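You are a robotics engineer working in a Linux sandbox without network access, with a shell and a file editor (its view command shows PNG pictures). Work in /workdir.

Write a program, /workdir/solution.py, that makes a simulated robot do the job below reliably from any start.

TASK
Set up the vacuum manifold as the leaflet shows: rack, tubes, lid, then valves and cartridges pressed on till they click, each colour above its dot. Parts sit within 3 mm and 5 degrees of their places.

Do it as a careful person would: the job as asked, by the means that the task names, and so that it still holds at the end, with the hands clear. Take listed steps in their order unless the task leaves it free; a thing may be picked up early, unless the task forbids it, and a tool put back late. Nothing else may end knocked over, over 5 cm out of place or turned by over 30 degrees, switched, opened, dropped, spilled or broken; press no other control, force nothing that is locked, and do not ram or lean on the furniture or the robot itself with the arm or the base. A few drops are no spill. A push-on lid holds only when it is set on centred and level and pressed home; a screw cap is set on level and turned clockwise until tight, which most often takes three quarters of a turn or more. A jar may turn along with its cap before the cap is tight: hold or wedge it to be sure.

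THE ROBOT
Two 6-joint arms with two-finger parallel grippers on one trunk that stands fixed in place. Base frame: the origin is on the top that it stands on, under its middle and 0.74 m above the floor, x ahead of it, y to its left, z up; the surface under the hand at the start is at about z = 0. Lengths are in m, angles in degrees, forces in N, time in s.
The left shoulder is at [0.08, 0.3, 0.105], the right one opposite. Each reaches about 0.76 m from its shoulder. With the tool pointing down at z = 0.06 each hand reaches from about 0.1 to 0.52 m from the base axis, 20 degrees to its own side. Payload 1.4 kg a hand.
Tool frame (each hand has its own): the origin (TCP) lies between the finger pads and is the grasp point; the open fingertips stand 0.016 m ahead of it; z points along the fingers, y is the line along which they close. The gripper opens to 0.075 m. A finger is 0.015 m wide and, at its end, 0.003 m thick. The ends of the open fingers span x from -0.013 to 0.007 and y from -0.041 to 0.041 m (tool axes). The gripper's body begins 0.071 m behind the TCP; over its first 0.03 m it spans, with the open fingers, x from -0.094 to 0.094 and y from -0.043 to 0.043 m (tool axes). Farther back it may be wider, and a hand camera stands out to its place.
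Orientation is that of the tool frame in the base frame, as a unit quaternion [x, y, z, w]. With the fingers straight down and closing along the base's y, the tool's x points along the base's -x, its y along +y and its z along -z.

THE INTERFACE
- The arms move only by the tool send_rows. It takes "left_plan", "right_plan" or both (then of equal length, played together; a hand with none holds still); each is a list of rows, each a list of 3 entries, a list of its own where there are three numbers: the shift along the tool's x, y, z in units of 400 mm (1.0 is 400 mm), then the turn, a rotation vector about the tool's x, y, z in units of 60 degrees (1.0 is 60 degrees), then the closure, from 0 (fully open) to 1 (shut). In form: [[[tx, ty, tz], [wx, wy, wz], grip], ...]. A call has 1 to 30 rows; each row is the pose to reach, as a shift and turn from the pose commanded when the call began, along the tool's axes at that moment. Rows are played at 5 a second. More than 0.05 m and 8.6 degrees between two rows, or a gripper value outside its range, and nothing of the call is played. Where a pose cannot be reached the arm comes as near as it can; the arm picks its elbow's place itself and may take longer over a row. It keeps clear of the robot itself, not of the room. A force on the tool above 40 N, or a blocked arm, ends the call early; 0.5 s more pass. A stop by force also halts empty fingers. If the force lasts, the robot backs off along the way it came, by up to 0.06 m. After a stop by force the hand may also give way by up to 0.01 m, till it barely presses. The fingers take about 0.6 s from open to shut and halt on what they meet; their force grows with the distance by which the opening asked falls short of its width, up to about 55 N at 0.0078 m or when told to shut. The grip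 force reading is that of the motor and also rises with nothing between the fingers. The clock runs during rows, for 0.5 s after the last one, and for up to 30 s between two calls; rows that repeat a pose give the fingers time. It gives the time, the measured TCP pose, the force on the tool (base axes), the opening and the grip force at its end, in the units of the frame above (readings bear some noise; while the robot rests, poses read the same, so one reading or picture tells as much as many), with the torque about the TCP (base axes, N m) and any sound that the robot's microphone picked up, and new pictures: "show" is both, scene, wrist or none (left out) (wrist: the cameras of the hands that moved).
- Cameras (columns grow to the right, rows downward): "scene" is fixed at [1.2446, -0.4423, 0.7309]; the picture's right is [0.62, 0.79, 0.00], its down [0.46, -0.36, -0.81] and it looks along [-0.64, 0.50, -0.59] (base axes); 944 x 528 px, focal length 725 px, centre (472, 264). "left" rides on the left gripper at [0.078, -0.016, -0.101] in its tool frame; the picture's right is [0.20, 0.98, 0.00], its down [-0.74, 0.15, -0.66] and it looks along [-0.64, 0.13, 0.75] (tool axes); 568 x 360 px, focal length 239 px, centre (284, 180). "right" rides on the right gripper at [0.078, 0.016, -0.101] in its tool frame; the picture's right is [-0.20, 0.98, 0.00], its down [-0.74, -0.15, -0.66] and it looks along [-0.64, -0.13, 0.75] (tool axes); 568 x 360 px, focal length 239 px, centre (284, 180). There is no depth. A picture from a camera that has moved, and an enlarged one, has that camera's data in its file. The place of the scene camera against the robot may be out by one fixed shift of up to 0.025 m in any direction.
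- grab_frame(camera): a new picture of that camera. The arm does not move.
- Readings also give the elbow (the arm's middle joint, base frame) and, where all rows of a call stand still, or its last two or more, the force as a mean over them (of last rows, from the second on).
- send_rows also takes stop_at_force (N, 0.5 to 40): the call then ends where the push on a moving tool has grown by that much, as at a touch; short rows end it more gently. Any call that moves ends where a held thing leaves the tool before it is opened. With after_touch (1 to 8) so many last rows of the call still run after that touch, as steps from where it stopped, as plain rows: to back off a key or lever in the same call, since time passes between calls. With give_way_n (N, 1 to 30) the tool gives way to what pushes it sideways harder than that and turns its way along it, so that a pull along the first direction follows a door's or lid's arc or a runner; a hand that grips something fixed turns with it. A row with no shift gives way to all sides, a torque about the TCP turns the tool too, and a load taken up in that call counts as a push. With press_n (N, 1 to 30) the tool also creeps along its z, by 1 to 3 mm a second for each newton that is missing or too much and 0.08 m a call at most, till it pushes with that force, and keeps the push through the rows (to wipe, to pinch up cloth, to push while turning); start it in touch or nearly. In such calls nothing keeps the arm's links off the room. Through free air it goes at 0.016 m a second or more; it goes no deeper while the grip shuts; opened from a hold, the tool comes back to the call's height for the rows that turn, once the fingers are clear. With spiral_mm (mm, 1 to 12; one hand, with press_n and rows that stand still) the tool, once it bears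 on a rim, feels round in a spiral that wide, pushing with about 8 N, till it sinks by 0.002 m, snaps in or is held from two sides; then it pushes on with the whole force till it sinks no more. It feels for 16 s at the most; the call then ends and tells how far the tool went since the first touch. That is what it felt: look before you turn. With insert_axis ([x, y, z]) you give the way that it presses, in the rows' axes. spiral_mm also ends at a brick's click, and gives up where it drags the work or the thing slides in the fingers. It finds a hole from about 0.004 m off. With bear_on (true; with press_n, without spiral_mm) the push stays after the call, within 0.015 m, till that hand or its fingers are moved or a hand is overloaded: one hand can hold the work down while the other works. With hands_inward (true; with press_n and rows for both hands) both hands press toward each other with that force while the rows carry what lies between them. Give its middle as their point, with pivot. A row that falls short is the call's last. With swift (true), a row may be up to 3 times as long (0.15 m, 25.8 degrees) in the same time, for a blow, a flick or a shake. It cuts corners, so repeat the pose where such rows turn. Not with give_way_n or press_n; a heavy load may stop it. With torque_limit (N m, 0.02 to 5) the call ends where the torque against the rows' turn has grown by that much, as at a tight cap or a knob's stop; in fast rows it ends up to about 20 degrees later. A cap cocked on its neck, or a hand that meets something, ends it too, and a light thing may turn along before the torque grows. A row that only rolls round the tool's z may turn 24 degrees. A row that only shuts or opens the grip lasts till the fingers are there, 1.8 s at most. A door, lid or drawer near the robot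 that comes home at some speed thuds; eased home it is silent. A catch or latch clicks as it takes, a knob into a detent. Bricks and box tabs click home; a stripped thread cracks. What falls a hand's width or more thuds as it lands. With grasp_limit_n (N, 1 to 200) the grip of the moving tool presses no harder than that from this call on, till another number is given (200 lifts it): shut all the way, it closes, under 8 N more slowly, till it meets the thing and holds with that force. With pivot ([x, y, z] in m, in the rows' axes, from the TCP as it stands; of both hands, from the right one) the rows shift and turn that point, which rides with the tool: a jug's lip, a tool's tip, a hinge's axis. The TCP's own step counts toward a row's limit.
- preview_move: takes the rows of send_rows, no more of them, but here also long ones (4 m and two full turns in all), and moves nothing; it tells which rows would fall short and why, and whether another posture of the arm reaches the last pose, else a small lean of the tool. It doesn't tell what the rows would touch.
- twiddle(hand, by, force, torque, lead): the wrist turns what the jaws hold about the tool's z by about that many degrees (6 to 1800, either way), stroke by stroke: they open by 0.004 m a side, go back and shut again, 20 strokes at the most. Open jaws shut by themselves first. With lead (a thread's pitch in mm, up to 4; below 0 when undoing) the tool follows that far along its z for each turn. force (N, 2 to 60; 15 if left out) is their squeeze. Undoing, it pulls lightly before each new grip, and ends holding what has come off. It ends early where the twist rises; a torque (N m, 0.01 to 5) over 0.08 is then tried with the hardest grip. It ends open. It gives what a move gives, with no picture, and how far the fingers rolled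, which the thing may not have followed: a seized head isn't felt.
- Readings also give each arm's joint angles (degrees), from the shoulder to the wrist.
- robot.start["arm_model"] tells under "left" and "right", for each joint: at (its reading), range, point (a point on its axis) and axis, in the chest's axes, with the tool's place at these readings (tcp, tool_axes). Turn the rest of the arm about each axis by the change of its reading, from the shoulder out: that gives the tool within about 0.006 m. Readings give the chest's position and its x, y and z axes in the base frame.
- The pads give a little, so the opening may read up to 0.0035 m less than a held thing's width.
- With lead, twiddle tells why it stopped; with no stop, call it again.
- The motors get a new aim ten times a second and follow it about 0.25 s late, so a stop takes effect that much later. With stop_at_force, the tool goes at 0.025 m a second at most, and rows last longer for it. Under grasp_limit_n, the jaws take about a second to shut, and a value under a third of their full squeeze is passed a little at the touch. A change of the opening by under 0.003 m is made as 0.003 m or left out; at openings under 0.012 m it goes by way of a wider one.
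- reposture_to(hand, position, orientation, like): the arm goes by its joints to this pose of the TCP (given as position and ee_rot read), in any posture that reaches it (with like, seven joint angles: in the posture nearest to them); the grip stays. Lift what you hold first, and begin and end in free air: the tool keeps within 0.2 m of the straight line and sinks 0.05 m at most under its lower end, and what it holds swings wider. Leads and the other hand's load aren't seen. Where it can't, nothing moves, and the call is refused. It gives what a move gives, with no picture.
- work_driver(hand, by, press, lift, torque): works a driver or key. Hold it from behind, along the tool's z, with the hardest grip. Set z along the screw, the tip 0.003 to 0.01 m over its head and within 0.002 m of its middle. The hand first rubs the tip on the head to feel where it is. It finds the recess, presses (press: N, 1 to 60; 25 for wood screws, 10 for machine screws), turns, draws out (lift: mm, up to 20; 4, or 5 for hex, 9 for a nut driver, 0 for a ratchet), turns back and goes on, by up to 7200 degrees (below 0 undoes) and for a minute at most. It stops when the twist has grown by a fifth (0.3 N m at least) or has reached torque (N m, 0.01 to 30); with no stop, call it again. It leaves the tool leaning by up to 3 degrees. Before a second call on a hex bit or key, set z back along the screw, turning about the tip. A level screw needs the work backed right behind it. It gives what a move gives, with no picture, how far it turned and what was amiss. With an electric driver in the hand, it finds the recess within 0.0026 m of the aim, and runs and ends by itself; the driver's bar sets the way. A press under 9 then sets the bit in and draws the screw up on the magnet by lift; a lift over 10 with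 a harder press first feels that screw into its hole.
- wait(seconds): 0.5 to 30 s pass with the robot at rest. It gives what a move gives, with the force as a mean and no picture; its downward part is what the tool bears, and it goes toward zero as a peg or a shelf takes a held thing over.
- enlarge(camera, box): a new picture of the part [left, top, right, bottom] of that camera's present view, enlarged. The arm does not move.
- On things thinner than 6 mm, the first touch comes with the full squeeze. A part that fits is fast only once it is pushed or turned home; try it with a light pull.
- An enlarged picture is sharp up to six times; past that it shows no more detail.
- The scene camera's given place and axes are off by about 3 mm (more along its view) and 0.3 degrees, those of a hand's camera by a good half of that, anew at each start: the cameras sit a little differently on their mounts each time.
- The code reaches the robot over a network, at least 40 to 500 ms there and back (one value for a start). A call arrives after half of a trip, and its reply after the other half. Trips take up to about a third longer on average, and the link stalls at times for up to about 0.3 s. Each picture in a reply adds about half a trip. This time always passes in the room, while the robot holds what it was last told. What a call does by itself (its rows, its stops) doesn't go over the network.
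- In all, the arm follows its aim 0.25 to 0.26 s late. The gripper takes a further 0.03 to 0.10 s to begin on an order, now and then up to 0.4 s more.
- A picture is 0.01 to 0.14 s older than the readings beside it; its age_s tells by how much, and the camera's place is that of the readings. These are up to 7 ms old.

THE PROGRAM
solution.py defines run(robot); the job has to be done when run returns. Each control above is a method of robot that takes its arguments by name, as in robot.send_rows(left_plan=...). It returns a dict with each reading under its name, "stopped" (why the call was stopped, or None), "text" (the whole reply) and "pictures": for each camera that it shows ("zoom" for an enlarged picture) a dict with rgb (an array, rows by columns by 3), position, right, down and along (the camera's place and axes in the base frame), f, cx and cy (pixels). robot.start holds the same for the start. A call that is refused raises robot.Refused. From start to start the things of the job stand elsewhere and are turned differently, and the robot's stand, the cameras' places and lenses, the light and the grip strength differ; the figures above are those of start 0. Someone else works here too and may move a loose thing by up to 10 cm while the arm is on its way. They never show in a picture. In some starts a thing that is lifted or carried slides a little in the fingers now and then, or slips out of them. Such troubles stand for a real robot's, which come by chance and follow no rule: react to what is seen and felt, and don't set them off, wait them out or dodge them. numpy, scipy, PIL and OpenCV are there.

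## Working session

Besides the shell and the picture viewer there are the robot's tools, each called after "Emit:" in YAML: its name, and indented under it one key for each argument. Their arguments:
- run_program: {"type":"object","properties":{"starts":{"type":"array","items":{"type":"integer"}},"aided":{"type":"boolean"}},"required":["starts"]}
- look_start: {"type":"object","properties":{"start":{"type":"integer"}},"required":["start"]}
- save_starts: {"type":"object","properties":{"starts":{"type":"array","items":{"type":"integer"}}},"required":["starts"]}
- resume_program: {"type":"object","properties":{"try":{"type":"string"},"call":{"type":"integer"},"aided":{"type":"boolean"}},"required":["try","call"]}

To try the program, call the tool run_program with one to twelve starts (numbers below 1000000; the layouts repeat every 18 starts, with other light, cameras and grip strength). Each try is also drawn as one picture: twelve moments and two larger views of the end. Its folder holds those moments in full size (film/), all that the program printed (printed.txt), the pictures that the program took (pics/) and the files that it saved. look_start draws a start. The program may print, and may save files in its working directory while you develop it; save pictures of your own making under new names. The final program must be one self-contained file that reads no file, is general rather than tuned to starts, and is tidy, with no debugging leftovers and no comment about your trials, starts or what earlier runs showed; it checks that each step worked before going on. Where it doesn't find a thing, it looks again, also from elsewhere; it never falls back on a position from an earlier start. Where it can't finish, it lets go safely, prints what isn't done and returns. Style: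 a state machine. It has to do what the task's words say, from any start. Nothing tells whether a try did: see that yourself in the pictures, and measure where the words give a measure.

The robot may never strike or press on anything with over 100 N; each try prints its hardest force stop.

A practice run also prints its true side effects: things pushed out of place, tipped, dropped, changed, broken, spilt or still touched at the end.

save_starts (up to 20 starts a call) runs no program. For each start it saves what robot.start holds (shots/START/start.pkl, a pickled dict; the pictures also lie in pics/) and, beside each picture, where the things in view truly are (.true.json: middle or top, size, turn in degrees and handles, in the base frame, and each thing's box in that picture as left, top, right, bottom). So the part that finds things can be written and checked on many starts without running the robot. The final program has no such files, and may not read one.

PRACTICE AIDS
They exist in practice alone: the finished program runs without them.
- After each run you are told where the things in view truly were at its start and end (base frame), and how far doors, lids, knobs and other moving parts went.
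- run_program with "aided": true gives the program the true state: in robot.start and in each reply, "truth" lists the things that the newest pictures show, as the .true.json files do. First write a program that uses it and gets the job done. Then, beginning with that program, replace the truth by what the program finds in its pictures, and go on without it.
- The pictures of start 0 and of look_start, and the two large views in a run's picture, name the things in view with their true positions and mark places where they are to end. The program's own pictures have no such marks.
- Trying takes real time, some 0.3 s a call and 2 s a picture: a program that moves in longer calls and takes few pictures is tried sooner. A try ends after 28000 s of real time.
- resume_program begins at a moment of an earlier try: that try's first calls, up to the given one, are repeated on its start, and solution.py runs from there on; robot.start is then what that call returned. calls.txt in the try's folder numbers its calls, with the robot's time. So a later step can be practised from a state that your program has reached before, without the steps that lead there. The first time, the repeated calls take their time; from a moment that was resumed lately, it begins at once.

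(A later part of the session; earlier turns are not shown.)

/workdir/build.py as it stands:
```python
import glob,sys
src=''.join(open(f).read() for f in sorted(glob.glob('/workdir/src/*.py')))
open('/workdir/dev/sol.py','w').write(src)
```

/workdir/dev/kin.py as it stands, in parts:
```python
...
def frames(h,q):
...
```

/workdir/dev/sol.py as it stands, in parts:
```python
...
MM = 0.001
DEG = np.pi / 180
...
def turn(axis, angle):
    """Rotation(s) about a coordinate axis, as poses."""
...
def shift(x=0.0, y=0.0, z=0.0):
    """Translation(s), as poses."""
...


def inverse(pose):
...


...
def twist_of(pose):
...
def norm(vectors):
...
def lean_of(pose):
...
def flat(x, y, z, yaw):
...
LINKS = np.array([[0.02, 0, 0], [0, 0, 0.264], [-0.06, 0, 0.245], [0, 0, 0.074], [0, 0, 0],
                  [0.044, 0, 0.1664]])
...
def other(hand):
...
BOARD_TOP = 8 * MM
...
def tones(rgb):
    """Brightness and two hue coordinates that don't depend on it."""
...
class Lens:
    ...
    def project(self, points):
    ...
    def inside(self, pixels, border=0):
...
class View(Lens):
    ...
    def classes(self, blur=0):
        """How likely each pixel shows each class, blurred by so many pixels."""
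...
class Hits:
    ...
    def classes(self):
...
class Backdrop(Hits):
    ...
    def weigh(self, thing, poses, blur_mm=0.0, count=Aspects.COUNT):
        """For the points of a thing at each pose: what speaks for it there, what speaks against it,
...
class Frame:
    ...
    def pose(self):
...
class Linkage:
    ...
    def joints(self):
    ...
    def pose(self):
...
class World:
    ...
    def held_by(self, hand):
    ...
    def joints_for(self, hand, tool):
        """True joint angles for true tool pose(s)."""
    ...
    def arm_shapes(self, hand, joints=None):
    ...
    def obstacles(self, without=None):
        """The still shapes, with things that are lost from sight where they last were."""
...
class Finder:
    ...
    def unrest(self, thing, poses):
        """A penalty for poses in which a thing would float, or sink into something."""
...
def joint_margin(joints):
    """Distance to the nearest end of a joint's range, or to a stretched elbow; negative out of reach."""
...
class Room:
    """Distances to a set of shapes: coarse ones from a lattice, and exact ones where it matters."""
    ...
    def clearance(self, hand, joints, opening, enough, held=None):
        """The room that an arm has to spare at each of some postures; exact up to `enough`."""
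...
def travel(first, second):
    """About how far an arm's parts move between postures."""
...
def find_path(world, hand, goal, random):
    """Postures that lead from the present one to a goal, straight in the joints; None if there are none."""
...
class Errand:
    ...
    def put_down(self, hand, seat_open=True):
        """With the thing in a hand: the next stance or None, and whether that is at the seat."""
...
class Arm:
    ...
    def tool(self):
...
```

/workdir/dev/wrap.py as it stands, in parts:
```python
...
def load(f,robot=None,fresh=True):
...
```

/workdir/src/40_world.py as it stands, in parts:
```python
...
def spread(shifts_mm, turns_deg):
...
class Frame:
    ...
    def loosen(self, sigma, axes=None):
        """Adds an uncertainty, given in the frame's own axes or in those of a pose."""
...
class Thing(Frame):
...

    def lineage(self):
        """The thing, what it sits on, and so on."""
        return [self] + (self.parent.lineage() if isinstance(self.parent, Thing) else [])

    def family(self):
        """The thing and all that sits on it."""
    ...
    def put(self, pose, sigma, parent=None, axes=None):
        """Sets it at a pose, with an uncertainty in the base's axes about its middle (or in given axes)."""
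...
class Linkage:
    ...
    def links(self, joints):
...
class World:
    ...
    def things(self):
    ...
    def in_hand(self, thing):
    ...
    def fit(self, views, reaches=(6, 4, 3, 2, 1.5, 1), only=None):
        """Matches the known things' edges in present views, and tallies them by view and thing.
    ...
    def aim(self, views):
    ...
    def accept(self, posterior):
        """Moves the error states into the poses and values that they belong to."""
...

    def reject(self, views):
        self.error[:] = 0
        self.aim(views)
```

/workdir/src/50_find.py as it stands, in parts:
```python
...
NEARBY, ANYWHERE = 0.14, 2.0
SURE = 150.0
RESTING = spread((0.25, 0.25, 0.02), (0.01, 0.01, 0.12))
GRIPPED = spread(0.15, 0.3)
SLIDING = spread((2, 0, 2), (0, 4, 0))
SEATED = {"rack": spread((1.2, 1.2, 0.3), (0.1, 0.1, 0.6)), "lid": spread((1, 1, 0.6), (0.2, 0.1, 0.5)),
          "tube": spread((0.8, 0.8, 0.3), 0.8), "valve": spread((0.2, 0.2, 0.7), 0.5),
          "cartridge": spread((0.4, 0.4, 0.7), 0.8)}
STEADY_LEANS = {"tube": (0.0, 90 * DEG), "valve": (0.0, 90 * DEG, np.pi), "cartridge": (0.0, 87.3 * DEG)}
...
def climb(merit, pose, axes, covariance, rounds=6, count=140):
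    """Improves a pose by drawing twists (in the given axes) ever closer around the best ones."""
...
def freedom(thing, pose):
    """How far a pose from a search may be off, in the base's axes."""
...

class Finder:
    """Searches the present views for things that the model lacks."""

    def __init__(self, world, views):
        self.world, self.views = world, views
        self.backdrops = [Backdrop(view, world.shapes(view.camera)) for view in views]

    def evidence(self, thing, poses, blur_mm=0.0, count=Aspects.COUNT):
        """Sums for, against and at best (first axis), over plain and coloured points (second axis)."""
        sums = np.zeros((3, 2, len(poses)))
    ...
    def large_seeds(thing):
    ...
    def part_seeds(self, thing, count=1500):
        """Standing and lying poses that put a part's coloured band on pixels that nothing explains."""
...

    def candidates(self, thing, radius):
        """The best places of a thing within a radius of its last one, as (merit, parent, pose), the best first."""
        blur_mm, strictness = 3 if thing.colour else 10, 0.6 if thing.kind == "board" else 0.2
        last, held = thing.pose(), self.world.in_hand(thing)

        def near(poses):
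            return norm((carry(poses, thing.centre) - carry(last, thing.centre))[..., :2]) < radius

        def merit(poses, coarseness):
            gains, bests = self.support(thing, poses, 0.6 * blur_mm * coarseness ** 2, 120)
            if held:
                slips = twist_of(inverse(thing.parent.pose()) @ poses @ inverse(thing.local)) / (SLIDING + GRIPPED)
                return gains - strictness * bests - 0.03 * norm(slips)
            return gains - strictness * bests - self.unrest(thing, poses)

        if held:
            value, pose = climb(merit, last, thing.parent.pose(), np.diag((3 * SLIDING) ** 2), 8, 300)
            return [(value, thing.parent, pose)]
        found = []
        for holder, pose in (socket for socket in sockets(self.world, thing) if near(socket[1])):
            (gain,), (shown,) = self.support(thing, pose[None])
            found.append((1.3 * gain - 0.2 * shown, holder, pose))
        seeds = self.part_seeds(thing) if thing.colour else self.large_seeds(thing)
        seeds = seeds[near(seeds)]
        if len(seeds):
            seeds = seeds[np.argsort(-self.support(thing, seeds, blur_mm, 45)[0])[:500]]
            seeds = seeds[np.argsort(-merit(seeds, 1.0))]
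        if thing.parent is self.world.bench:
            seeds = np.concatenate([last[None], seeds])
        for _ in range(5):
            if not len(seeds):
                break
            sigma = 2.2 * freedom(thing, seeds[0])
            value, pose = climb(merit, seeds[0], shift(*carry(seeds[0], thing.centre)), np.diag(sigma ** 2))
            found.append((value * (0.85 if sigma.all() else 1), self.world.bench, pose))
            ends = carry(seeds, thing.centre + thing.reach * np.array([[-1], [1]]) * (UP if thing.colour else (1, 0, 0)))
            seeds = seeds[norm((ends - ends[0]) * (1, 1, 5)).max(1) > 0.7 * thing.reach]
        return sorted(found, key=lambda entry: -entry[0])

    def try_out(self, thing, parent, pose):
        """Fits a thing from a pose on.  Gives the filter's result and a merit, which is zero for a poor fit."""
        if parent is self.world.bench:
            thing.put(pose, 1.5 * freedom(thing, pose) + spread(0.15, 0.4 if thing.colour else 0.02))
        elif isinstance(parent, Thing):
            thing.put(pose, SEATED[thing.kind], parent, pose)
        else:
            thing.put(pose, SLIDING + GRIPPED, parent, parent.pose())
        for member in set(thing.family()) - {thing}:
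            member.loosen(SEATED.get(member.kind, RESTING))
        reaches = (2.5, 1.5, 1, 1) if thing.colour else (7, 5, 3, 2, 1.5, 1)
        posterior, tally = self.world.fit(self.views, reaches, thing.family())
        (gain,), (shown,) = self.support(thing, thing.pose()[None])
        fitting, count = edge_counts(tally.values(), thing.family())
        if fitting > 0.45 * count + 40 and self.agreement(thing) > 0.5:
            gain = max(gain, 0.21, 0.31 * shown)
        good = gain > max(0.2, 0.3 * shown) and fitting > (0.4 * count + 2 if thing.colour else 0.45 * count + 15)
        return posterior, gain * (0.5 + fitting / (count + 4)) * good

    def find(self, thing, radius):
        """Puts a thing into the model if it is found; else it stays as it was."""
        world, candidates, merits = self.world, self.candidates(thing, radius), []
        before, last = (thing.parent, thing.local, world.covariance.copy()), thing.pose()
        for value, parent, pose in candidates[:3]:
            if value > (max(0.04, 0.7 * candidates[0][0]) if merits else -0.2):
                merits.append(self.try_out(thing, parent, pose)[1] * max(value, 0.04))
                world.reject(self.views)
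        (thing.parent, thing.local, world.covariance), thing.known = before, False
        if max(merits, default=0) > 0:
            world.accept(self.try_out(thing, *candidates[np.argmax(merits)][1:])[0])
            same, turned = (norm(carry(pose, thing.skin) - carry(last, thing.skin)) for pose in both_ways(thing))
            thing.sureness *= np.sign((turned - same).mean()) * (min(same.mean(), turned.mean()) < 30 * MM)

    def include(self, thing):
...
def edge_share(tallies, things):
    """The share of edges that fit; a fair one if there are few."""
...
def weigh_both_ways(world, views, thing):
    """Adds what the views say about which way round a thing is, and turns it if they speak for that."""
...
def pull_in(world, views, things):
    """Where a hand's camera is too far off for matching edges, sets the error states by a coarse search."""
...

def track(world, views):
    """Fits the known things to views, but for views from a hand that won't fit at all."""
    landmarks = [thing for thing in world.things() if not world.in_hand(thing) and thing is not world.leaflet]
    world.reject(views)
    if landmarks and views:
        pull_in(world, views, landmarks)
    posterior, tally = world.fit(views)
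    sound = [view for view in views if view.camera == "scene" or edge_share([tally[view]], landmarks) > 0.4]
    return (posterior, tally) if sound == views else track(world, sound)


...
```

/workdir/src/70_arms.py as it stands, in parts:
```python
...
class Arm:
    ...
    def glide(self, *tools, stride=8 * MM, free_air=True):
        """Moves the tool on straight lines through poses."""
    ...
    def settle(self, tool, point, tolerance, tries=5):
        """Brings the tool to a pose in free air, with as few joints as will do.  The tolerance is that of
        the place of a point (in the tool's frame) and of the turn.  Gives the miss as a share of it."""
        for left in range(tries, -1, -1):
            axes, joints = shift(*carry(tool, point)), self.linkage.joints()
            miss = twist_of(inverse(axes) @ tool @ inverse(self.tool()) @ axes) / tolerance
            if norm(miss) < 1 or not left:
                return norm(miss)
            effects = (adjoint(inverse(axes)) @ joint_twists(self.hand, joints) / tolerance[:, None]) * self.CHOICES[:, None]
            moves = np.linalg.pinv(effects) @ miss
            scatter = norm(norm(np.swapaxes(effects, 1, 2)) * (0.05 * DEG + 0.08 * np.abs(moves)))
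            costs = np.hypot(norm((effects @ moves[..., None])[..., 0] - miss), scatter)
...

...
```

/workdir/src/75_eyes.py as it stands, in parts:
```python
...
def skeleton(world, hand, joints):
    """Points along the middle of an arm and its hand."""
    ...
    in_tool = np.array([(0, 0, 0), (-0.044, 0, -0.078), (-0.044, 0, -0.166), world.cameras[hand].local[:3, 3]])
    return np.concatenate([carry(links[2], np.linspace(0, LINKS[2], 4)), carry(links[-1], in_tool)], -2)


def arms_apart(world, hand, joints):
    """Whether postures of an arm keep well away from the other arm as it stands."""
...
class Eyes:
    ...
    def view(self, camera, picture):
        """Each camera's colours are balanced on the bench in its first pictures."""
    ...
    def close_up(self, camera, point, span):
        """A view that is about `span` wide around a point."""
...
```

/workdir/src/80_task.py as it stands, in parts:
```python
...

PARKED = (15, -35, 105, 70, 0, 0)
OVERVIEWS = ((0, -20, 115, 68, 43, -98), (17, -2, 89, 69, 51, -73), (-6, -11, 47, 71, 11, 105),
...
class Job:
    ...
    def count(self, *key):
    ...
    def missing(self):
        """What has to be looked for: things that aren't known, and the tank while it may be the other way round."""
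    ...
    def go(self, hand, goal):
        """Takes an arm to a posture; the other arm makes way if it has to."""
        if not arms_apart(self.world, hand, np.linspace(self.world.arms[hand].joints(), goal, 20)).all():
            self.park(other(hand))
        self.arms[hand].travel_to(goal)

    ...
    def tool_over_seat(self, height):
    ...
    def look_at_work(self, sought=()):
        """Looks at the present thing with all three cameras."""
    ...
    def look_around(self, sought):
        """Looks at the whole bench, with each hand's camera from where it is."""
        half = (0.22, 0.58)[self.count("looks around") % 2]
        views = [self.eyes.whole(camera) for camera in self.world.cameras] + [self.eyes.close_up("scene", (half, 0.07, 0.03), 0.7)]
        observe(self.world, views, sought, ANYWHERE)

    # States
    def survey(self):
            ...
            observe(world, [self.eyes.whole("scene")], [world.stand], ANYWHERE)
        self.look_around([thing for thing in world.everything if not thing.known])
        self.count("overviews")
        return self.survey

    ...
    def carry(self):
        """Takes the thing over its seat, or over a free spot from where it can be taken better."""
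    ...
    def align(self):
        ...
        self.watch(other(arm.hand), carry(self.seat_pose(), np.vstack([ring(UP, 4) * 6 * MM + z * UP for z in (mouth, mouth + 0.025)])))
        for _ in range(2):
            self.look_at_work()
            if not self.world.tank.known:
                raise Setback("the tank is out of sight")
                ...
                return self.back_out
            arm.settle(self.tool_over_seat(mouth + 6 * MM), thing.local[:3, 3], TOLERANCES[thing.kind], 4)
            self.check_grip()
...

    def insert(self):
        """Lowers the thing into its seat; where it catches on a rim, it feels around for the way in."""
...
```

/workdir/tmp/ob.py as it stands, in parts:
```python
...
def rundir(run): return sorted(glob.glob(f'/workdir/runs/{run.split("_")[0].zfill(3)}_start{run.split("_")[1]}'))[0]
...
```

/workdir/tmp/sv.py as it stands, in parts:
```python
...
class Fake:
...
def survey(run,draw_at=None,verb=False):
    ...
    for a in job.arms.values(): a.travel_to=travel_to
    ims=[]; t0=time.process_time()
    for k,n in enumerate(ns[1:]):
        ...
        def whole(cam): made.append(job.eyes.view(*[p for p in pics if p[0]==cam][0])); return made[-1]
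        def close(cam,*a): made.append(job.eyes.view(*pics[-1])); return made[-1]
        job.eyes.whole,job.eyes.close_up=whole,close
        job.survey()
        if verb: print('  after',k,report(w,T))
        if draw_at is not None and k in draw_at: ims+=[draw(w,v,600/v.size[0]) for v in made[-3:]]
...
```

View /workdir/tmp/m.png

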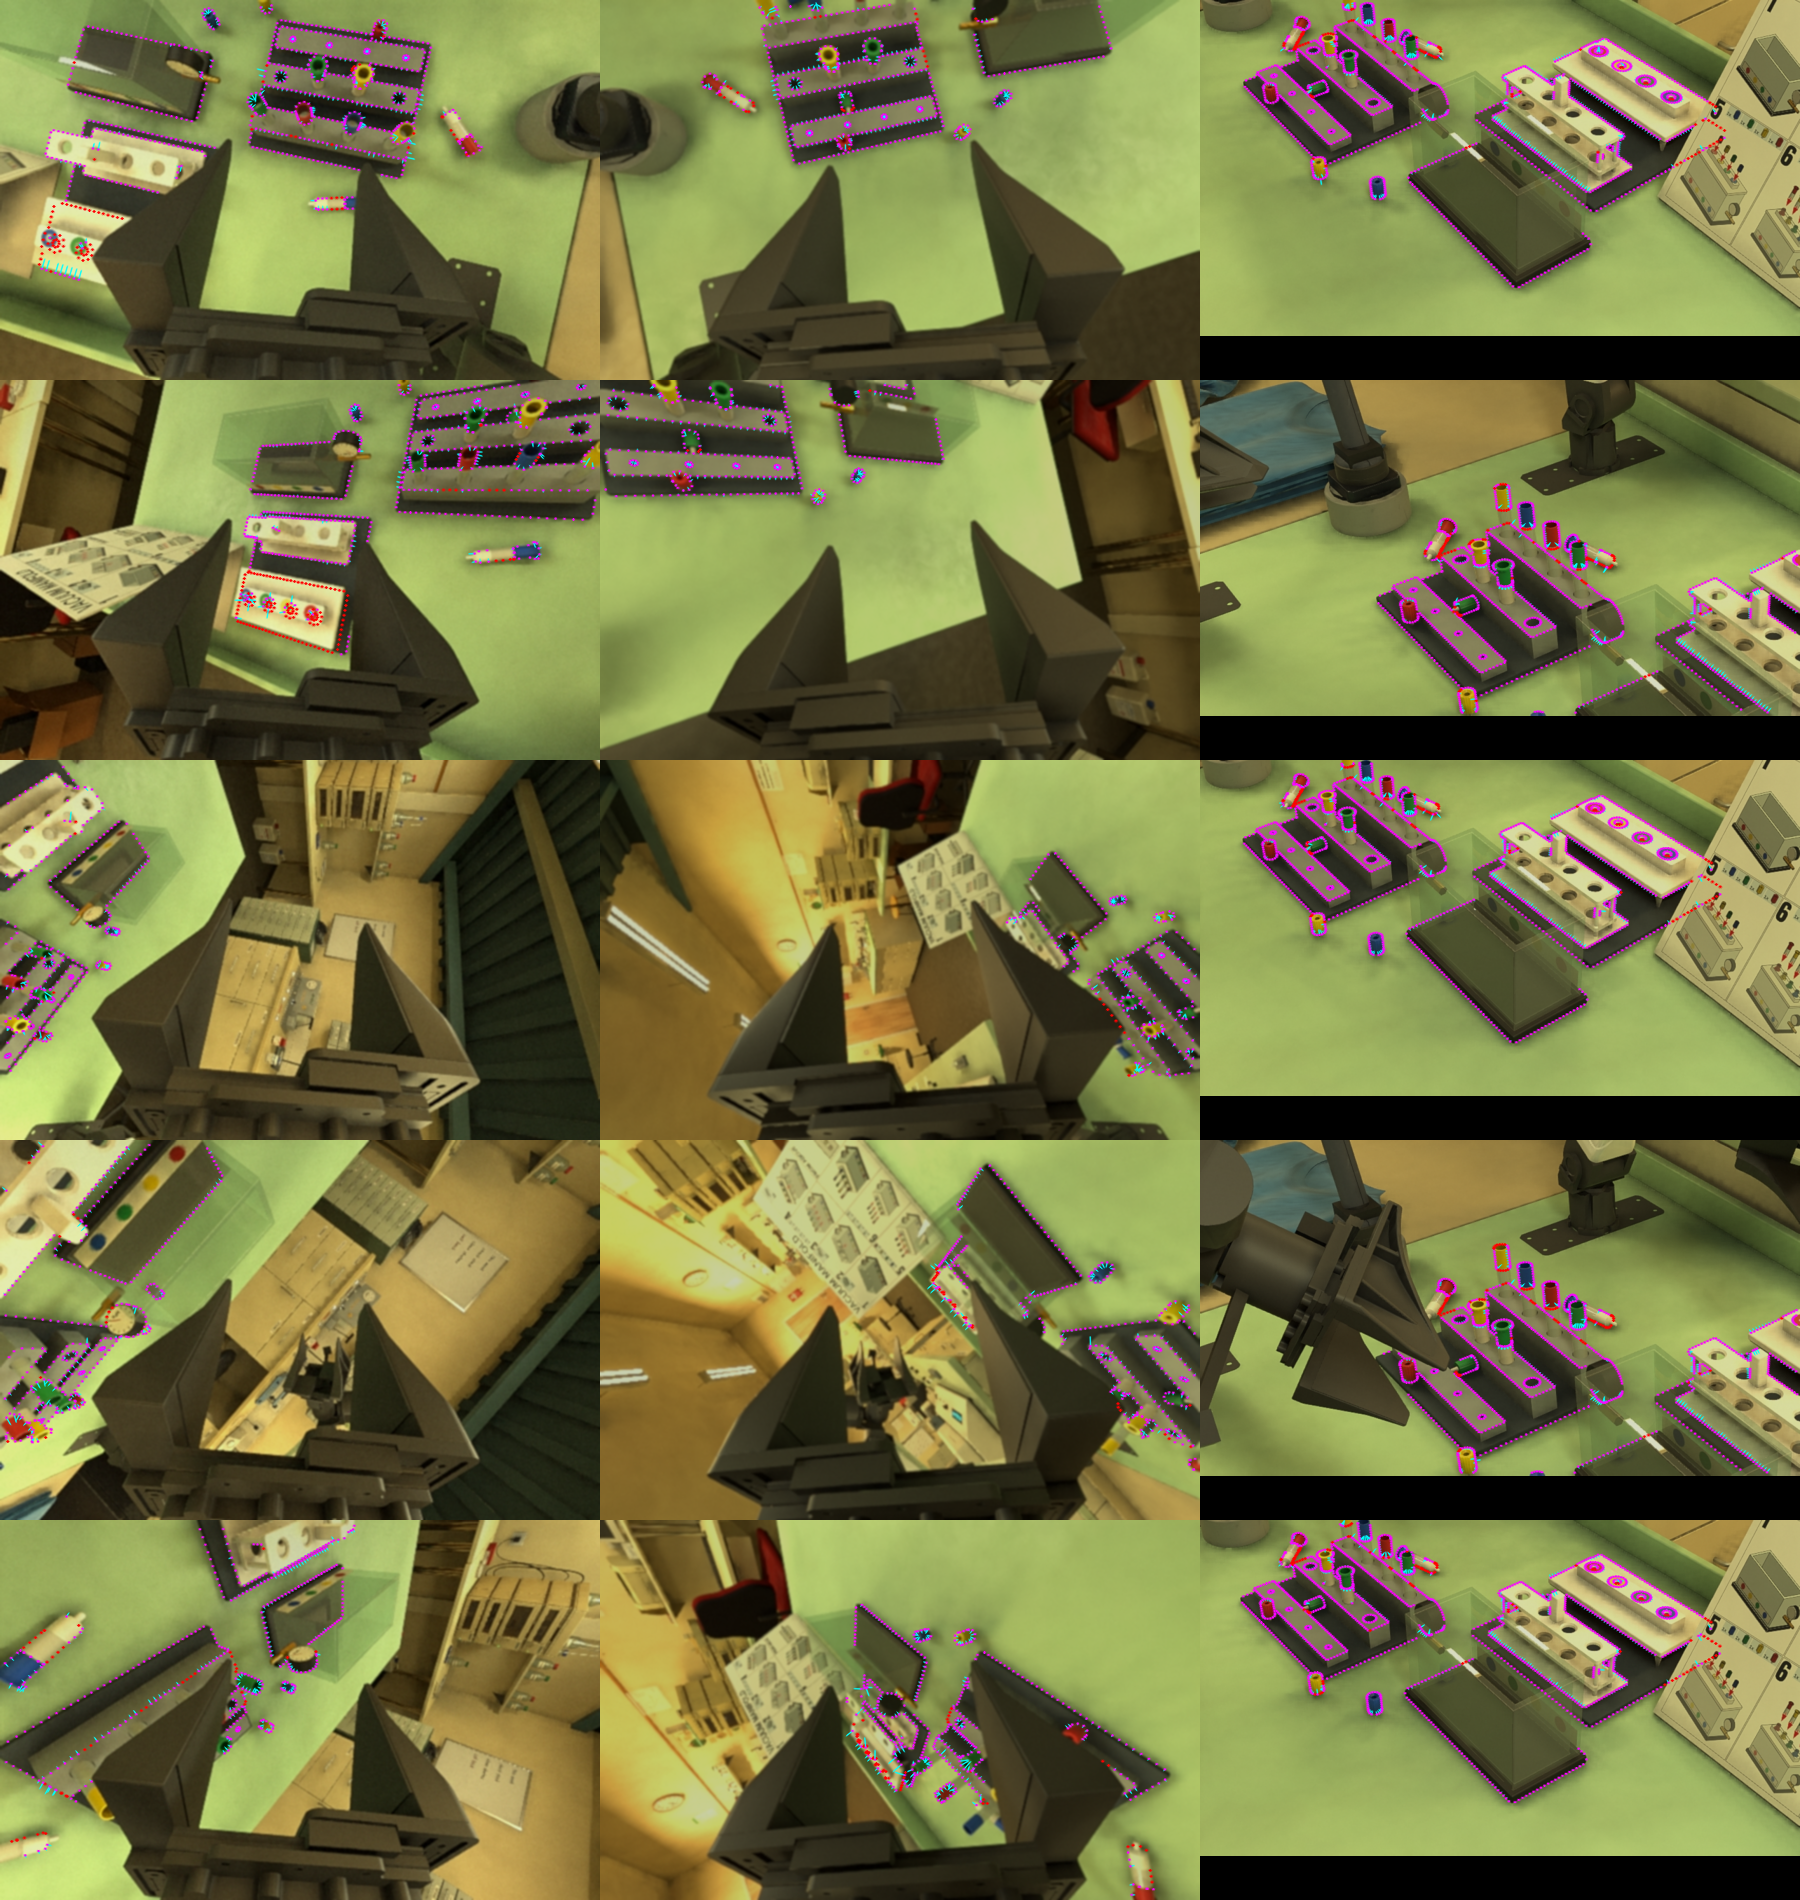

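```bash
cd /workdir && cat > tmp/np.py <<'E'
from ob import *
job,nm=W.load(rundir('14_15')+'/snap/s527.pkl'); w=job.world; arm=job.arm; h=arm.hand
st,at=job.errand.put_down(h); print(at,st.cost,st.pose[:3,3],st.lift)
goal=w.joints_for(h,shift(z=st.lift)@st.tool); q=w.arms[h].joints(); print(q/DEG,goal/DEG,w.arms[other(h)].joints()/DEG)
held=w.held_by(h); room=Room(w,w.obstacles(held)+w.arm_shapes(other(h)))
print(room.clearance(h,np.linspace(q,goal,30),w.openings[h],ROOMY,held)*1000)
up=w.joints_for(h,shift(z=np.arange(0,.2,.01))@arm.tool()); print(joint_margin(up)/DEG); print(room.clearance(h,up,w.openings[h],ROOMY,held)*1000); print(travel(up,q)*1000)
up=w.joints_for(h,shift(z=st.lift+np.arange(0,.2,.01))@st.tool); print(joint_margin(up)/DEG); print(room.clearance(h,up,w.openings[h],ROOMY,held)*1000)
for k in range(4): t=time.time(); print(find_path(w,h,goal,np.random.default_rng(k)),time.time()-t)
E
python3 tmp/np.py
```

```text
False 3.1035304463380715 [0.2 0.3 0. ] 0.026000000000000002
[ 81.2  20.   99.   62.7  38.8 -87.8] [79.7 31.2 93.  11.8 19.  19.8] [-19.4  36.2  78.1 -23.1  30.6  -0.2]
[ 16.   16.   14.5  11.5  12.4   9.2   2.   -5.3 -11.1 -15.6 -11.5 -12.1 -10.2  -7.1  -8.5  -6.   -3.3  -2.   -3.5  -0.9   1.1  -1.5  -3.9  -6.2  -8.4  -6.4  -6.4  -7.8  -7.8  -7.8]
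[ 25.3  23.1  21.   18.9  16.7  14.5  12.3  10.1   7.8   5.5   3.2   0.8  -1.7  -4.2  -6.8  -9.5 -12.4 -15.4 -18.8 -22.5]
[16. 16. 16. 16. 16. 16. 16. 16. 16. 16. 16. 16. 16. 16. 16. 16. 16. 16. 16. 16.]
[  0.   15.3  30.9  46.8  63.2  80.   97.4 115.4 134.1 153.6 174.  195.5 218.2 242.4 268.2 296.2 326.8 360.7 399.3 444.9]
[31.7 31.2 30.7 30.1 29.5 28.8 28.1 27.4 26.6 25.8 24.9 23.9 22.9 21.8 20.6 19.4 18.  16.5 14.8 12.8]
[ -7.8 -11.3 -14.1  -8.   -7.3 -11.5 -15.  -17.5 -18.7 -19.5 -24.1 -29.4 -33.7 -33.2 -28.6 -25.1 -25.4 -30.1 -26.5 -20.2]
None 0.4684438705444336
None 0.4177711009979248
None 0.3763918876647949
None 0.49547314643859863
```

```bash
cd /workdir && cat > tmp/ed.py <<'E'
def ed(f,*pairs):
    p='/workdir/src/'+f; s=open(p).read()
    for a,b in zip(pairs[::2],pairs[1::2]):
        assert s.count(a)==1,(f,s.count(a),a)
        s=s.replace(a,b)
    open(p,'w').write(s)
def cut(f,a,b,new):
    """replace from a up to (not including) b; b None = to the end"""
    p='/workdir/src/'+f; s=open(p).read(); assert s.count(a)==1,(f,s.count(a),a)
    i=s.index(a); j=len(s) if b is None else s.index(b,i+1)
    open(p,'w').write(s[:i]+new+s[j:])
E
python3 - <<'E'
import sys; sys.path.insert(0,'tmp')
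from ed import *
cut('40_world.py','    def reject(self, views):',None,'''    def guess(self, views, error=0.0):
        self.error[:] = error
        self.aim(views)

    def mark(self):
        """The filter's state, to go back to."""
        return (self.covariance.copy(), {frame: (frame.parent, frame.local) for frame in self.frames},
                {arm: arm.values for arm in self.arms.values()})

    def rewind(self, mark, kept=()):
        """Goes back to a mark, but for some frames.  Gives what was learnt since, as error states."""
        learnt, self.covariance = np.zeros_like(self.error), mark[0].copy()
        for frame, (parent, local) in mark[1].items():
            if frame not in kept:
                learnt[frame.states] = twist_of(inverse(local) @ frame.local)
                frame.parent, frame.local = parent, local
        for arm, values in mark[2].items():
            learnt[arm.states], arm.values = arm.values - values, values
        self.error[:] = 0
        return learnt
''')
ed('50_find.py','''class Finder:
''','''def suppose(thing, parent, pose):
    """Puts a thing where a search suggests."""
    if parent is thing.world.bench:
        thing.put(pose, 1.5 * freedom(thing, pose) + spread(0.15, 0.4 if thing.colour else 0.02))
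    elif isinstance(parent, Thing):
        thing.put(pose, SEATED[thing.kind], parent, pose)
    else:
        thing.put(pose, SLIDING + GRIPPED, parent, parent.pose())
    for member in set(thing.family()) - {thing}:
        member.loosen(SEATED[member.kind])


class Finder:
''','''    def candidates(self, thing, radius):
        """The best places of a thing within a radius of its last one, as (merit, parent, pose), the best first."""
''','''    def levelled(self, thing, pose):
        """A part that nearly lies flat, laid flat on what is under it."""
        lying, middle = STEADY_LEANS[thing.kind][1], carry(pose, thing.centre)
        if abs(lean_of(pose) - lying) * thing.reach > 4 * MM:
            return pose
        pose = flat(*middle, np.arctan2(pose[1, 2], pose[0, 2])) @ turn(1, lying) @ shift(*-thing.centre)
        lowest, grounds = carry(pose, thing.skin)[:, 2].min(), np.array([0, BOARD_TOP])
        ground = grounds[np.abs(grounds - lowest).argmin()]
        return shift(z=(ground - lowest) * (abs(ground - lowest) < 5 * MM)) @ pose

    def candidates(self, thing, radius, loose):
        """The best places of a thing within a radius of its last one, as (merit, parent, pose), the best first."""
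''','''            return norm((carry(poses, thing.centre) - carry(last, thing.centre))[..., :2]) < radius
''','''            return norm((carry(poses, thing.centre) - carry(last, thing.centre))[..., :2]) < (radius if thing.parent else ANYWHERE)
''','''        for _ in range(5):
            if not len(seeds):
                break
            sigma = 2.2 * freedom(thing, seeds[0])
            value, pose = climb(merit, seeds[0], shift(*carry(seeds[0], thing.centre)), np.diag(sigma ** 2))
            found.append((value * (0.85 if sigma.all() else 1), self.world.bench, pose))
''','''        for _ in range(5):
            if not len(seeds):
                break
            value, pose = improve(seeds[0])
            if thing.colour and freedom(thing, seeds[0]).all():
                value, pose = improve(self.levelled(thing, pose))
            found.append((value * (0.85 if freedom(thing, pose).all() else 1), self.world.bench, pose))
''','''        if held:
            value, pose = climb(merit, last, thing.parent.pose()''','''        def improve(pose):
            return climb(merit, pose, shift(*carry(pose, thing.centre)), np.diag((2.2 * freedom(thing, pose)) ** 2))

        if held:
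            value, pose = climb(merit, last, thing.parent.pose()''',
'''        seeds = self.part_seeds(thing) if thing.colour else self.large_seeds(thing)
''','''        if not loose:
            return sorted(found, key=lambda entry: -entry[0])
        seeds = self.part_seeds(thing) if thing.colour else self.large_seeds(thing)
''')
cut('50_find.py','        if parent is self.world.bench:\n','        reaches = (2.5','        suppose(thing, parent, pose)\n')
ed('50_find.py','''        good = gain > max(0.2, 0.3 * shown) and fitting > (0.4 * count + 2 if thing.colour else 0.45 * count + 15)
''','''        traced = fitting > (0.4 * count + 2 if thing.colour else 0.45 * count + 15) or thing.kind == "leaflet"
        good = traced and gain > max(0.2, 0.3 * shown)
''')
cut('50_find.py','    def find(self, thing, radius):','            same, turned','''    def find(self, thing, radius, loose):
        """Puts a thing into the model if it is found in a socket or, with `loose`, anywhere else."""
        world, candidates, merits = self.world, self.candidates(thing, radius, loose), []
        mark, last = world.mark(), thing.pose()
        for value, parent, pose in candidates[:3]:
            if value > (max(0.04, 0.7 * candidates[0][0]) if merits else -0.2):
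                merits.append(self.try_out(thing, parent, pose)[1] * max(value, 0.04))
                world.rewind(mark)
        thing.known = False
        world.aim(self.views)
        if max(merits, default=0) > 0:
            world.accept(self.try_out(thing, *candidates[np.argmax(merits)][1:])[0])
''')
cut('50_find.py','def track(world, views):',None,'''def track(world, views, guess=0.0):
    """Fits the known things to views, but for views from a hand that won't fit at all."""
    landmarks = [thing for thing in world.things() if not world.in_hand(thing) and thing is not world.leaflet]
    world.guess(views, guess)
    if landmarks and views:
        pull_in(world, views, landmarks)
    posterior, tally = world.fit(views)
    sound = [view for view in views if view.camera == "scene" or edge_share([tally[view]], landmarks) > 0.4]
    return (posterior, tally) if sound == views else track(world, sound, guess)


def seek(world, views, radii, plausible):
    """Searches for things, each within its radius; a plausible one that isn't found stays where it was.
    A loose tube shows little but its band, which other parts have too, so it is the last to be looked for."""
    finder, found = Finder(world, views), []
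    tubes = [(thing, True) for thing in radii if thing.kind == "tube"]
    for thing, loose in [(thing, thing.kind != "tube") for thing in radii] + tubes:
        rivals = [part for part in world.parts.values() if part.colour == thing.colour and part is not thing]
        if thing.known or (thing, loose) in tubes and not thing.parent and not all(part.known for part in rivals):
            continue
        finder.find(thing, radii[thing], loose)
        if thing.known:
            found.append(thing)
        elif loose and thing in plausible:
            thing.known = all(norm(part.band() - thing.band()) > 12 * MM for part in rivals if part in found)
        if thing.known:
            finder.include(thing)
    return found


def observe(world, views, sought=(), radius=NEARBY):
    """Brings the model up to date with present views.  Sought things are searched for anew, and so is any
    loose thing that isn't where it was; one that is plainly gone becomes unknown.  Gives the things found."""
    for thing in world.things():
        if world.in_hand(thing):
            thing.loosen(SLIDING / 4, thing.parent.pose())
        elif thing.parent is world.bench:
            thing.loosen(RESTING, shift(*thing.middle()))
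    mark, (posterior, tally) = world.mark(), track(world, views)
    finder = Finder(world, list(tally))
    agreement = {thing: finder.agreement(thing) for thing in world.things()}
    mistakable = [part.colour for part in sought if part.kind == "cartridge" and not part.parent]
    doubted = [thing for thing in world.things() if thing in sought or not thing.fitted and (
        agreement[thing] < 0.5 or thing.colour in mistakable and thing.parent is world.bench
        or min(edge_share(tally.values(), thing.family()), *(edge_share([seen], thing.family()) + 0.08 for seen in tally.values())) < 0.45)]
    for thing in doubted:
        thing.known = False
    world.accept(track(world, list(tally))[0] if doubted else posterior)
    world.aim(views)
    radii = {thing: radius if thing in sought else NEARBY for thing in world.everything if thing in sought or thing in doubted}
    found = seek(world, views, radii, [thing for thing in doubted if agreement[thing] > 0.4 or world.in_hand(thing)])
    if found:
        world.guess(views, world.rewind(mark, found))
        for thing in found:
            suppose(thing, thing.parent, thing.pose())
        world.accept(track(world, views, world.error.copy())[0])
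    for thing in world.things():
        if thing.kind in ("tank", "lid", "valve") and thing.parent is world.bench and thing.sureness < SURE:
            weigh_both_ways(world, views, thing)
    return found
''')
ed('40_world.py','''    def lineage(self):''','''    def band(self):
        """The middle of a part's coloured band."""
        return carry(self.pose(), self.solids[0].centre)

    def lineage(self):''')
ed('70_arms.py','(0.05 * DEG + 0.08 * np.abs(moves))','(0.05 * DEG + np.minimum(0.08 * np.abs(moves), 0.15 * DEG))')
ed('75_eyes.py','''    return np.concatenate([carry(links[2]''','''    return np.concatenate([carry(links[1], LINKS[1:2] / 2), carry(links[2]''')
ed('80_task.py','PARKED = (15, -35, 105, 70, 0, 0)','PARKED = (60, -30, 75, 82, 0, 0)',
'''        if not arms_apart(self.world, hand, np.linspace(self.world.arms[hand].joints(), goal, 20)).all():
''','''        postures = np.linspace(self.world.arms[hand].joints(), goal, 20)
        if self.tries["failures", self.thing] > 1 or not arms_apart(self.world, hand, postures).all():
''',
'''        half = (0.22, 0.58)[self.count("looks around") % 2]
        views = [self.eyes.whole(camera) for camera in self.world.cameras] + [self.eyes.close_up("scene", (half, 0.07, 0.03), 0.7)]
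        observe(self.world, views, sought, ANYWHERE)
''','''        halves = (0.58, 0.22)[:1 + any(thing.colour for thing in sought)]
        views = [self.eyes.whole(camera) for camera in self.world.cameras]
        observe(self.world, views + [self.eyes.close_up("scene", (x, 0.07, 0.03), 0.7) for x in halves], sought, ANYWHERE)
''','''        self.look_around([thing for thing in world.everything if not thing.known])
''','''        self.look_around([thing for thing in world.large if not thing.known])
''','''        for _ in range(2):
            self.look_at_work()
''','''        for look in range(2):
            self.look_at_work()
''','''            arm.settle(self.tool_over_seat(mouth + 6 * MM), thing''','''            if not look:
                arm.glide(self.tool_over_seat(mouth + 6 * MM))
            arm.settle(self.tool_over_seat(mouth + 6 * MM), thing''')
E
python3 build.py; python3 - <<'E'
s=open('/workdir/tmp/sv.py').read()
s=s.replace("[:6]\n","\n    first=[int(l[1:].split()[0]) for l in open(d+'/trace.txt') if 'REACH' in l or 'END' in l][0]; ns=[n for n in ns if n<=first]\n")
s=s.replace("def close(cam,*a): made.append(job.eyes.view(*pics[-1])); return made[-1]","""zooms=(zooms+pics[3:])[-2:]; todo=pics[3:]+zooms[:1]
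        def close(cam,*a): made.append(job.eyes.view(*todo.pop(0))); return made[-1]""").replace("ims=[]; t0","ims=[]; zooms=[]; t0")
s=s.replace("        job.survey()\n","""        if k<5: job.survey()
        elif job.missing(): job.look_around([t for t in job.missing() if not t.known]); print('   searched',end='')
""")
open('/workdir/tmp/sv.py','w').write(s)
E
(python3 tmp/sv.py 14_0 14_1 14_5 > tmp/p1.txt &  python3 tmp/sv.py 14_15 14_16 14_14 > tmp/p2.txt; wait); cat tmp/p1.txt tmp/p2.txt
```

```text
   searched14_0 21s off [5.6 1. ] sure [317, 177, 22, 42, 7, 38] 
   searched14_1 23s off [-2.8 -1.1] sure [223, 188, 0, 25, 43, 34] 
   searched14_5 19s off [8.2 2.9] sure [170, 225, 26, 33, 19, 24] board [ 1 42  0] -0
   searched14_15 21s off [0.4 0.6] sure [232, 150, 32, 41, 37, 14] board [ 1 53  0] -0
   searched   searched14_16 25s off [3.9 0.1] sure [368, 166, 64, 69, 76, 83] board [-1 43  0] 0
   searched14_14 21s off [-2.5  0.5] sure [196, 168, 11, 38, 34, 28] 
```

```bash
cd /workdir && python3 tmp/sv.py 14_5 -v -c -d 0,1 | grep -E 'board|after' | cut -c1-200
```

```text
 cand board 0.29 [563. 310.   4.] 0; 0.25 [559. 292.   4.] 0; 0.11 [556. 303.   4.] 0; -0.02 [658. 323.   4.] 0;
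  after 0 off [7.3 2.7] sure [170, 82, 0, 0, 0, 0] NO red tube; NO yellow tube; NO green tube; NO blue tube; NO red cartridge; NO yellow cartridge; NO green cartridge; NO blue cartridge; NO red valve;
  after 1 off [7.  2.1] sure [170, 145, 0, 0, 0, 0] NO red tube; NO yellow tube; NO green tube; NO blue tube; NO red cartridge; NO yellow cartridge; NO green cartridge; NO blue cartridge; NO red valve
  after 2 off [8.1 2.8] sure [170, 225, 0, 0, 0, 0] NO red tube; NO yellow tube; NO green tube; NO blue tube; NO red cartridge; NO yellow cartridge; NO green cartridge; NO blue cartridge; NO red valve
  after 3 off [9.8 3.1] sure [170, 225, 0, 0, 0, 0] NO red tube; NO yellow tube; NO green tube; NO blue tube; NO red cartridge; NO yellow cartridge; NO green cartridge; NO blue cartridge; NO red valve
  after 4 off [9.4 3.4] sure [170, 225, 0, 0, 0, 0] NO red tube; NO yellow tube; NO green tube; NO blue tube; NO red cartridge; NO yellow cartridge; NO green cartridge; NO blue cartridge; NO red valve
   searched  after 5 off [8.2 2.9] sure [170, 225, 26, 33, 19, 24] board [ 1 42  0] -0
  after 6 off [8.2 2.9] sure [170, 225, 26, 33, 19, 24] board [ 1 42  0] -0
14_5 18s off [8.2 2.9] sure [170, 225, 26, 33, 19, 24] board [ 1 42  0] -0
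```

View /workdir/tmp/m.png

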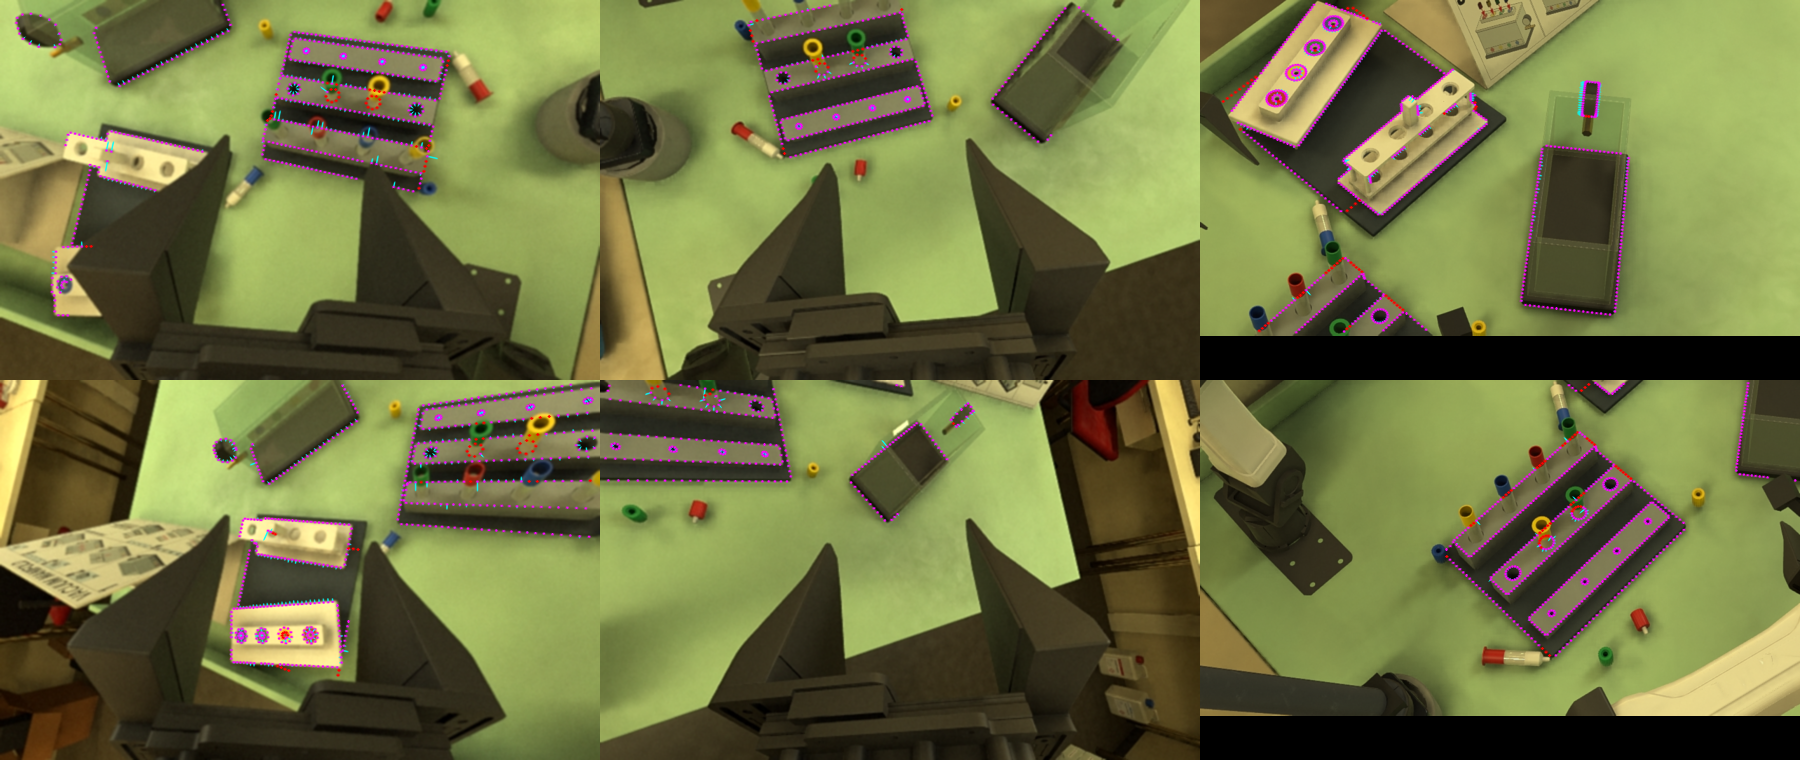

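```bash
cd /workdir && python3 - <<'E'
import sys; sys.path.insert(0,'tmp')
from ed import *
ed('50_find.py','''        blur_mm, strictness = 3 if thing.colour else 10, 0.6 if thing.kind == "board" else 0.2
        last, held = thing.pose(), self.world.in_hand(thing)
''','''        blur_mm, last, held = 3 if thing.colour else 10, thing.pose(), self.world.in_hand(thing)
''','gains - strictness * bests - 0.03','gains - 0.2 * bests - 0.03','gains - strictness * bests - self','gains - 0.2 * bests - self')
E
python3 build.py; cat > tmp/svall.sh <<'E'
cd /workdir; echo "$@" | tr ' ' '\n' | xargs -P2 -n1 python3 tmp/sv.py 2>&1 | sed 's/   searched/+/g'
E
sh tmp/svall.sh 14_0 14_1 14_5 14_14 14_15 14_16
```

```text
+14_0 22s off [5.6 1.1] sure [317, 177, 23, 42, 5, 38] green valve [-2  7 -1] -14
+14_1 24s off [-2.8 -1.1] sure [223, 188, 0, 25, 43, 34] 
+14_5 19s off [8.3 2.9] sure [168, 222, 26, 33, 19, 24] board [ 1 83  0] -0
+14_14 22s off [-2.4  0.5] sure [196, 169, 26, 38, 37, 28] red valve [ 0 -1  0] -18
+14_15 23s off [0.4 0.6] sure [232, 150, 32, 41, 37, 14] board [ 1 53  0] -0
++14_16 25s off [3.9 0.1] sure [367, 167, 63, 70, 77, 83] board [-1 41  0] 0
```

```bash
cd /workdir && cat > tmp/bd.py <<'E'
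from sv import *
oc=Finder.candidates
np.set_printoptions(precision=2)
def cand(self,th,*a):
    c=oc(self,th,*a)
    if th.kind=='board':
        P=flat(.558,np.array([.22,.243,.26,.29,.32]),0,0)
        for b in self.backdrops:
            *terms,col=b.weigh(th,P); print('    ',b.view.camera,*[t.sum(1) for t in terms])
            px=np.rint(b.view.project(np.array([[.55,.25,.008],[.5,.24,.008]]))).astype(int); px=px[b.view.inside(px)]
            print(tones(b.view.rgb[px[:,1],px[:,0]]),b.view.classes()[px[:,1],px[:,0],:9])
        print(self.unrest(th,P)); sys.exit()
    return c
Finder.candidates=cand
survey('14_5')
E
python3 tmp/bd.py; python3 tmp/sv.py 14_0 14_14 -c -d 5 | grep -E 'green valve|red valve'|cut -c1-200
```

```text
     scene [0.47 0.4  0.37 0.34 0.37] [0.15 0.06 0.15 0.07 0.04] [0.66 0.54 0.44 0.41 0.43]
[[ 4.3  -0.02 -0.24]
 [ 4.26 -0.02 -0.23]] [[126   0 248   1   0   0   0   0   1]
 [125   0 247   0   0   0   0   0   4]]
     left [0.17 0.16 0.14 0.17 0.16] [0.11 0.02 0.07 0.   0.01] [0.31 0.19 0.16 0.18 0.18]
[[ 4.21  0.07 -0.35]
 [ 4.15  0.1  -0.38]] [[126   0 247   3   0   0   0   0   0]
 [125   0 241   0   0   2   1   0   0]]
     right [0. 0. 0. 0. 0.] [0.02 0.   0.   0.   0.  ] [0.03 0.   0.   0.   0.  ]
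[] []
     scene [0.48 0.44 0.37 0.34 0.38] [0.14 0.06 0.17 0.07 0.06] [0.65 0.53 0.44 0.39 0.45]
[[ 4.31 -0.02 -0.23]
 [ 4.3  -0.02 -0.24]] [[126   0 248   1   0   0   0   0   1]
 [126   0 248   1   0   0   0   0   1]]
[0.   0.   0.   0.   0.14]
 cand red valve 2.54 [260. -70.  23.] 0; 2.09 [254. -67.  25.] 90; 2.02 [261. -70.  27.] 0; 1.70 [257. -69.  26.] 180;
 cand green valve 1.96 [275. -13.  16.] 90; 1.85 [273.  -5.  15.] 70; 1.74 [272.  -5.  13.] 58; 1.70 [270.  -7.  13.] 58;
   searched14_0 21s off [5.6 1.1] sure [317, 177, 23, 42, 5, 38] green valve [-2  7 -1] -14
 cand red valve 2.17 [190. -88.   8.] 90; 2.10 [191. -89.   9.] 57; 2.06 [191. -89.   9.] 58; 1.81 [197. -95.   8.] 90;
 cand green valve 1.88 [ 220. -114.   15.] 0; 1.49 [ 205. -108.    8.] 90; 1.49 [ 205. -107.    8.] 90; 1.48 [ 205. -107.    8.] 90;
   searched14_14 20s off [-2.4  0.5] sure [196, 169, 26, 38, 37, 28] red valve [ 0 -1  0] -18
```

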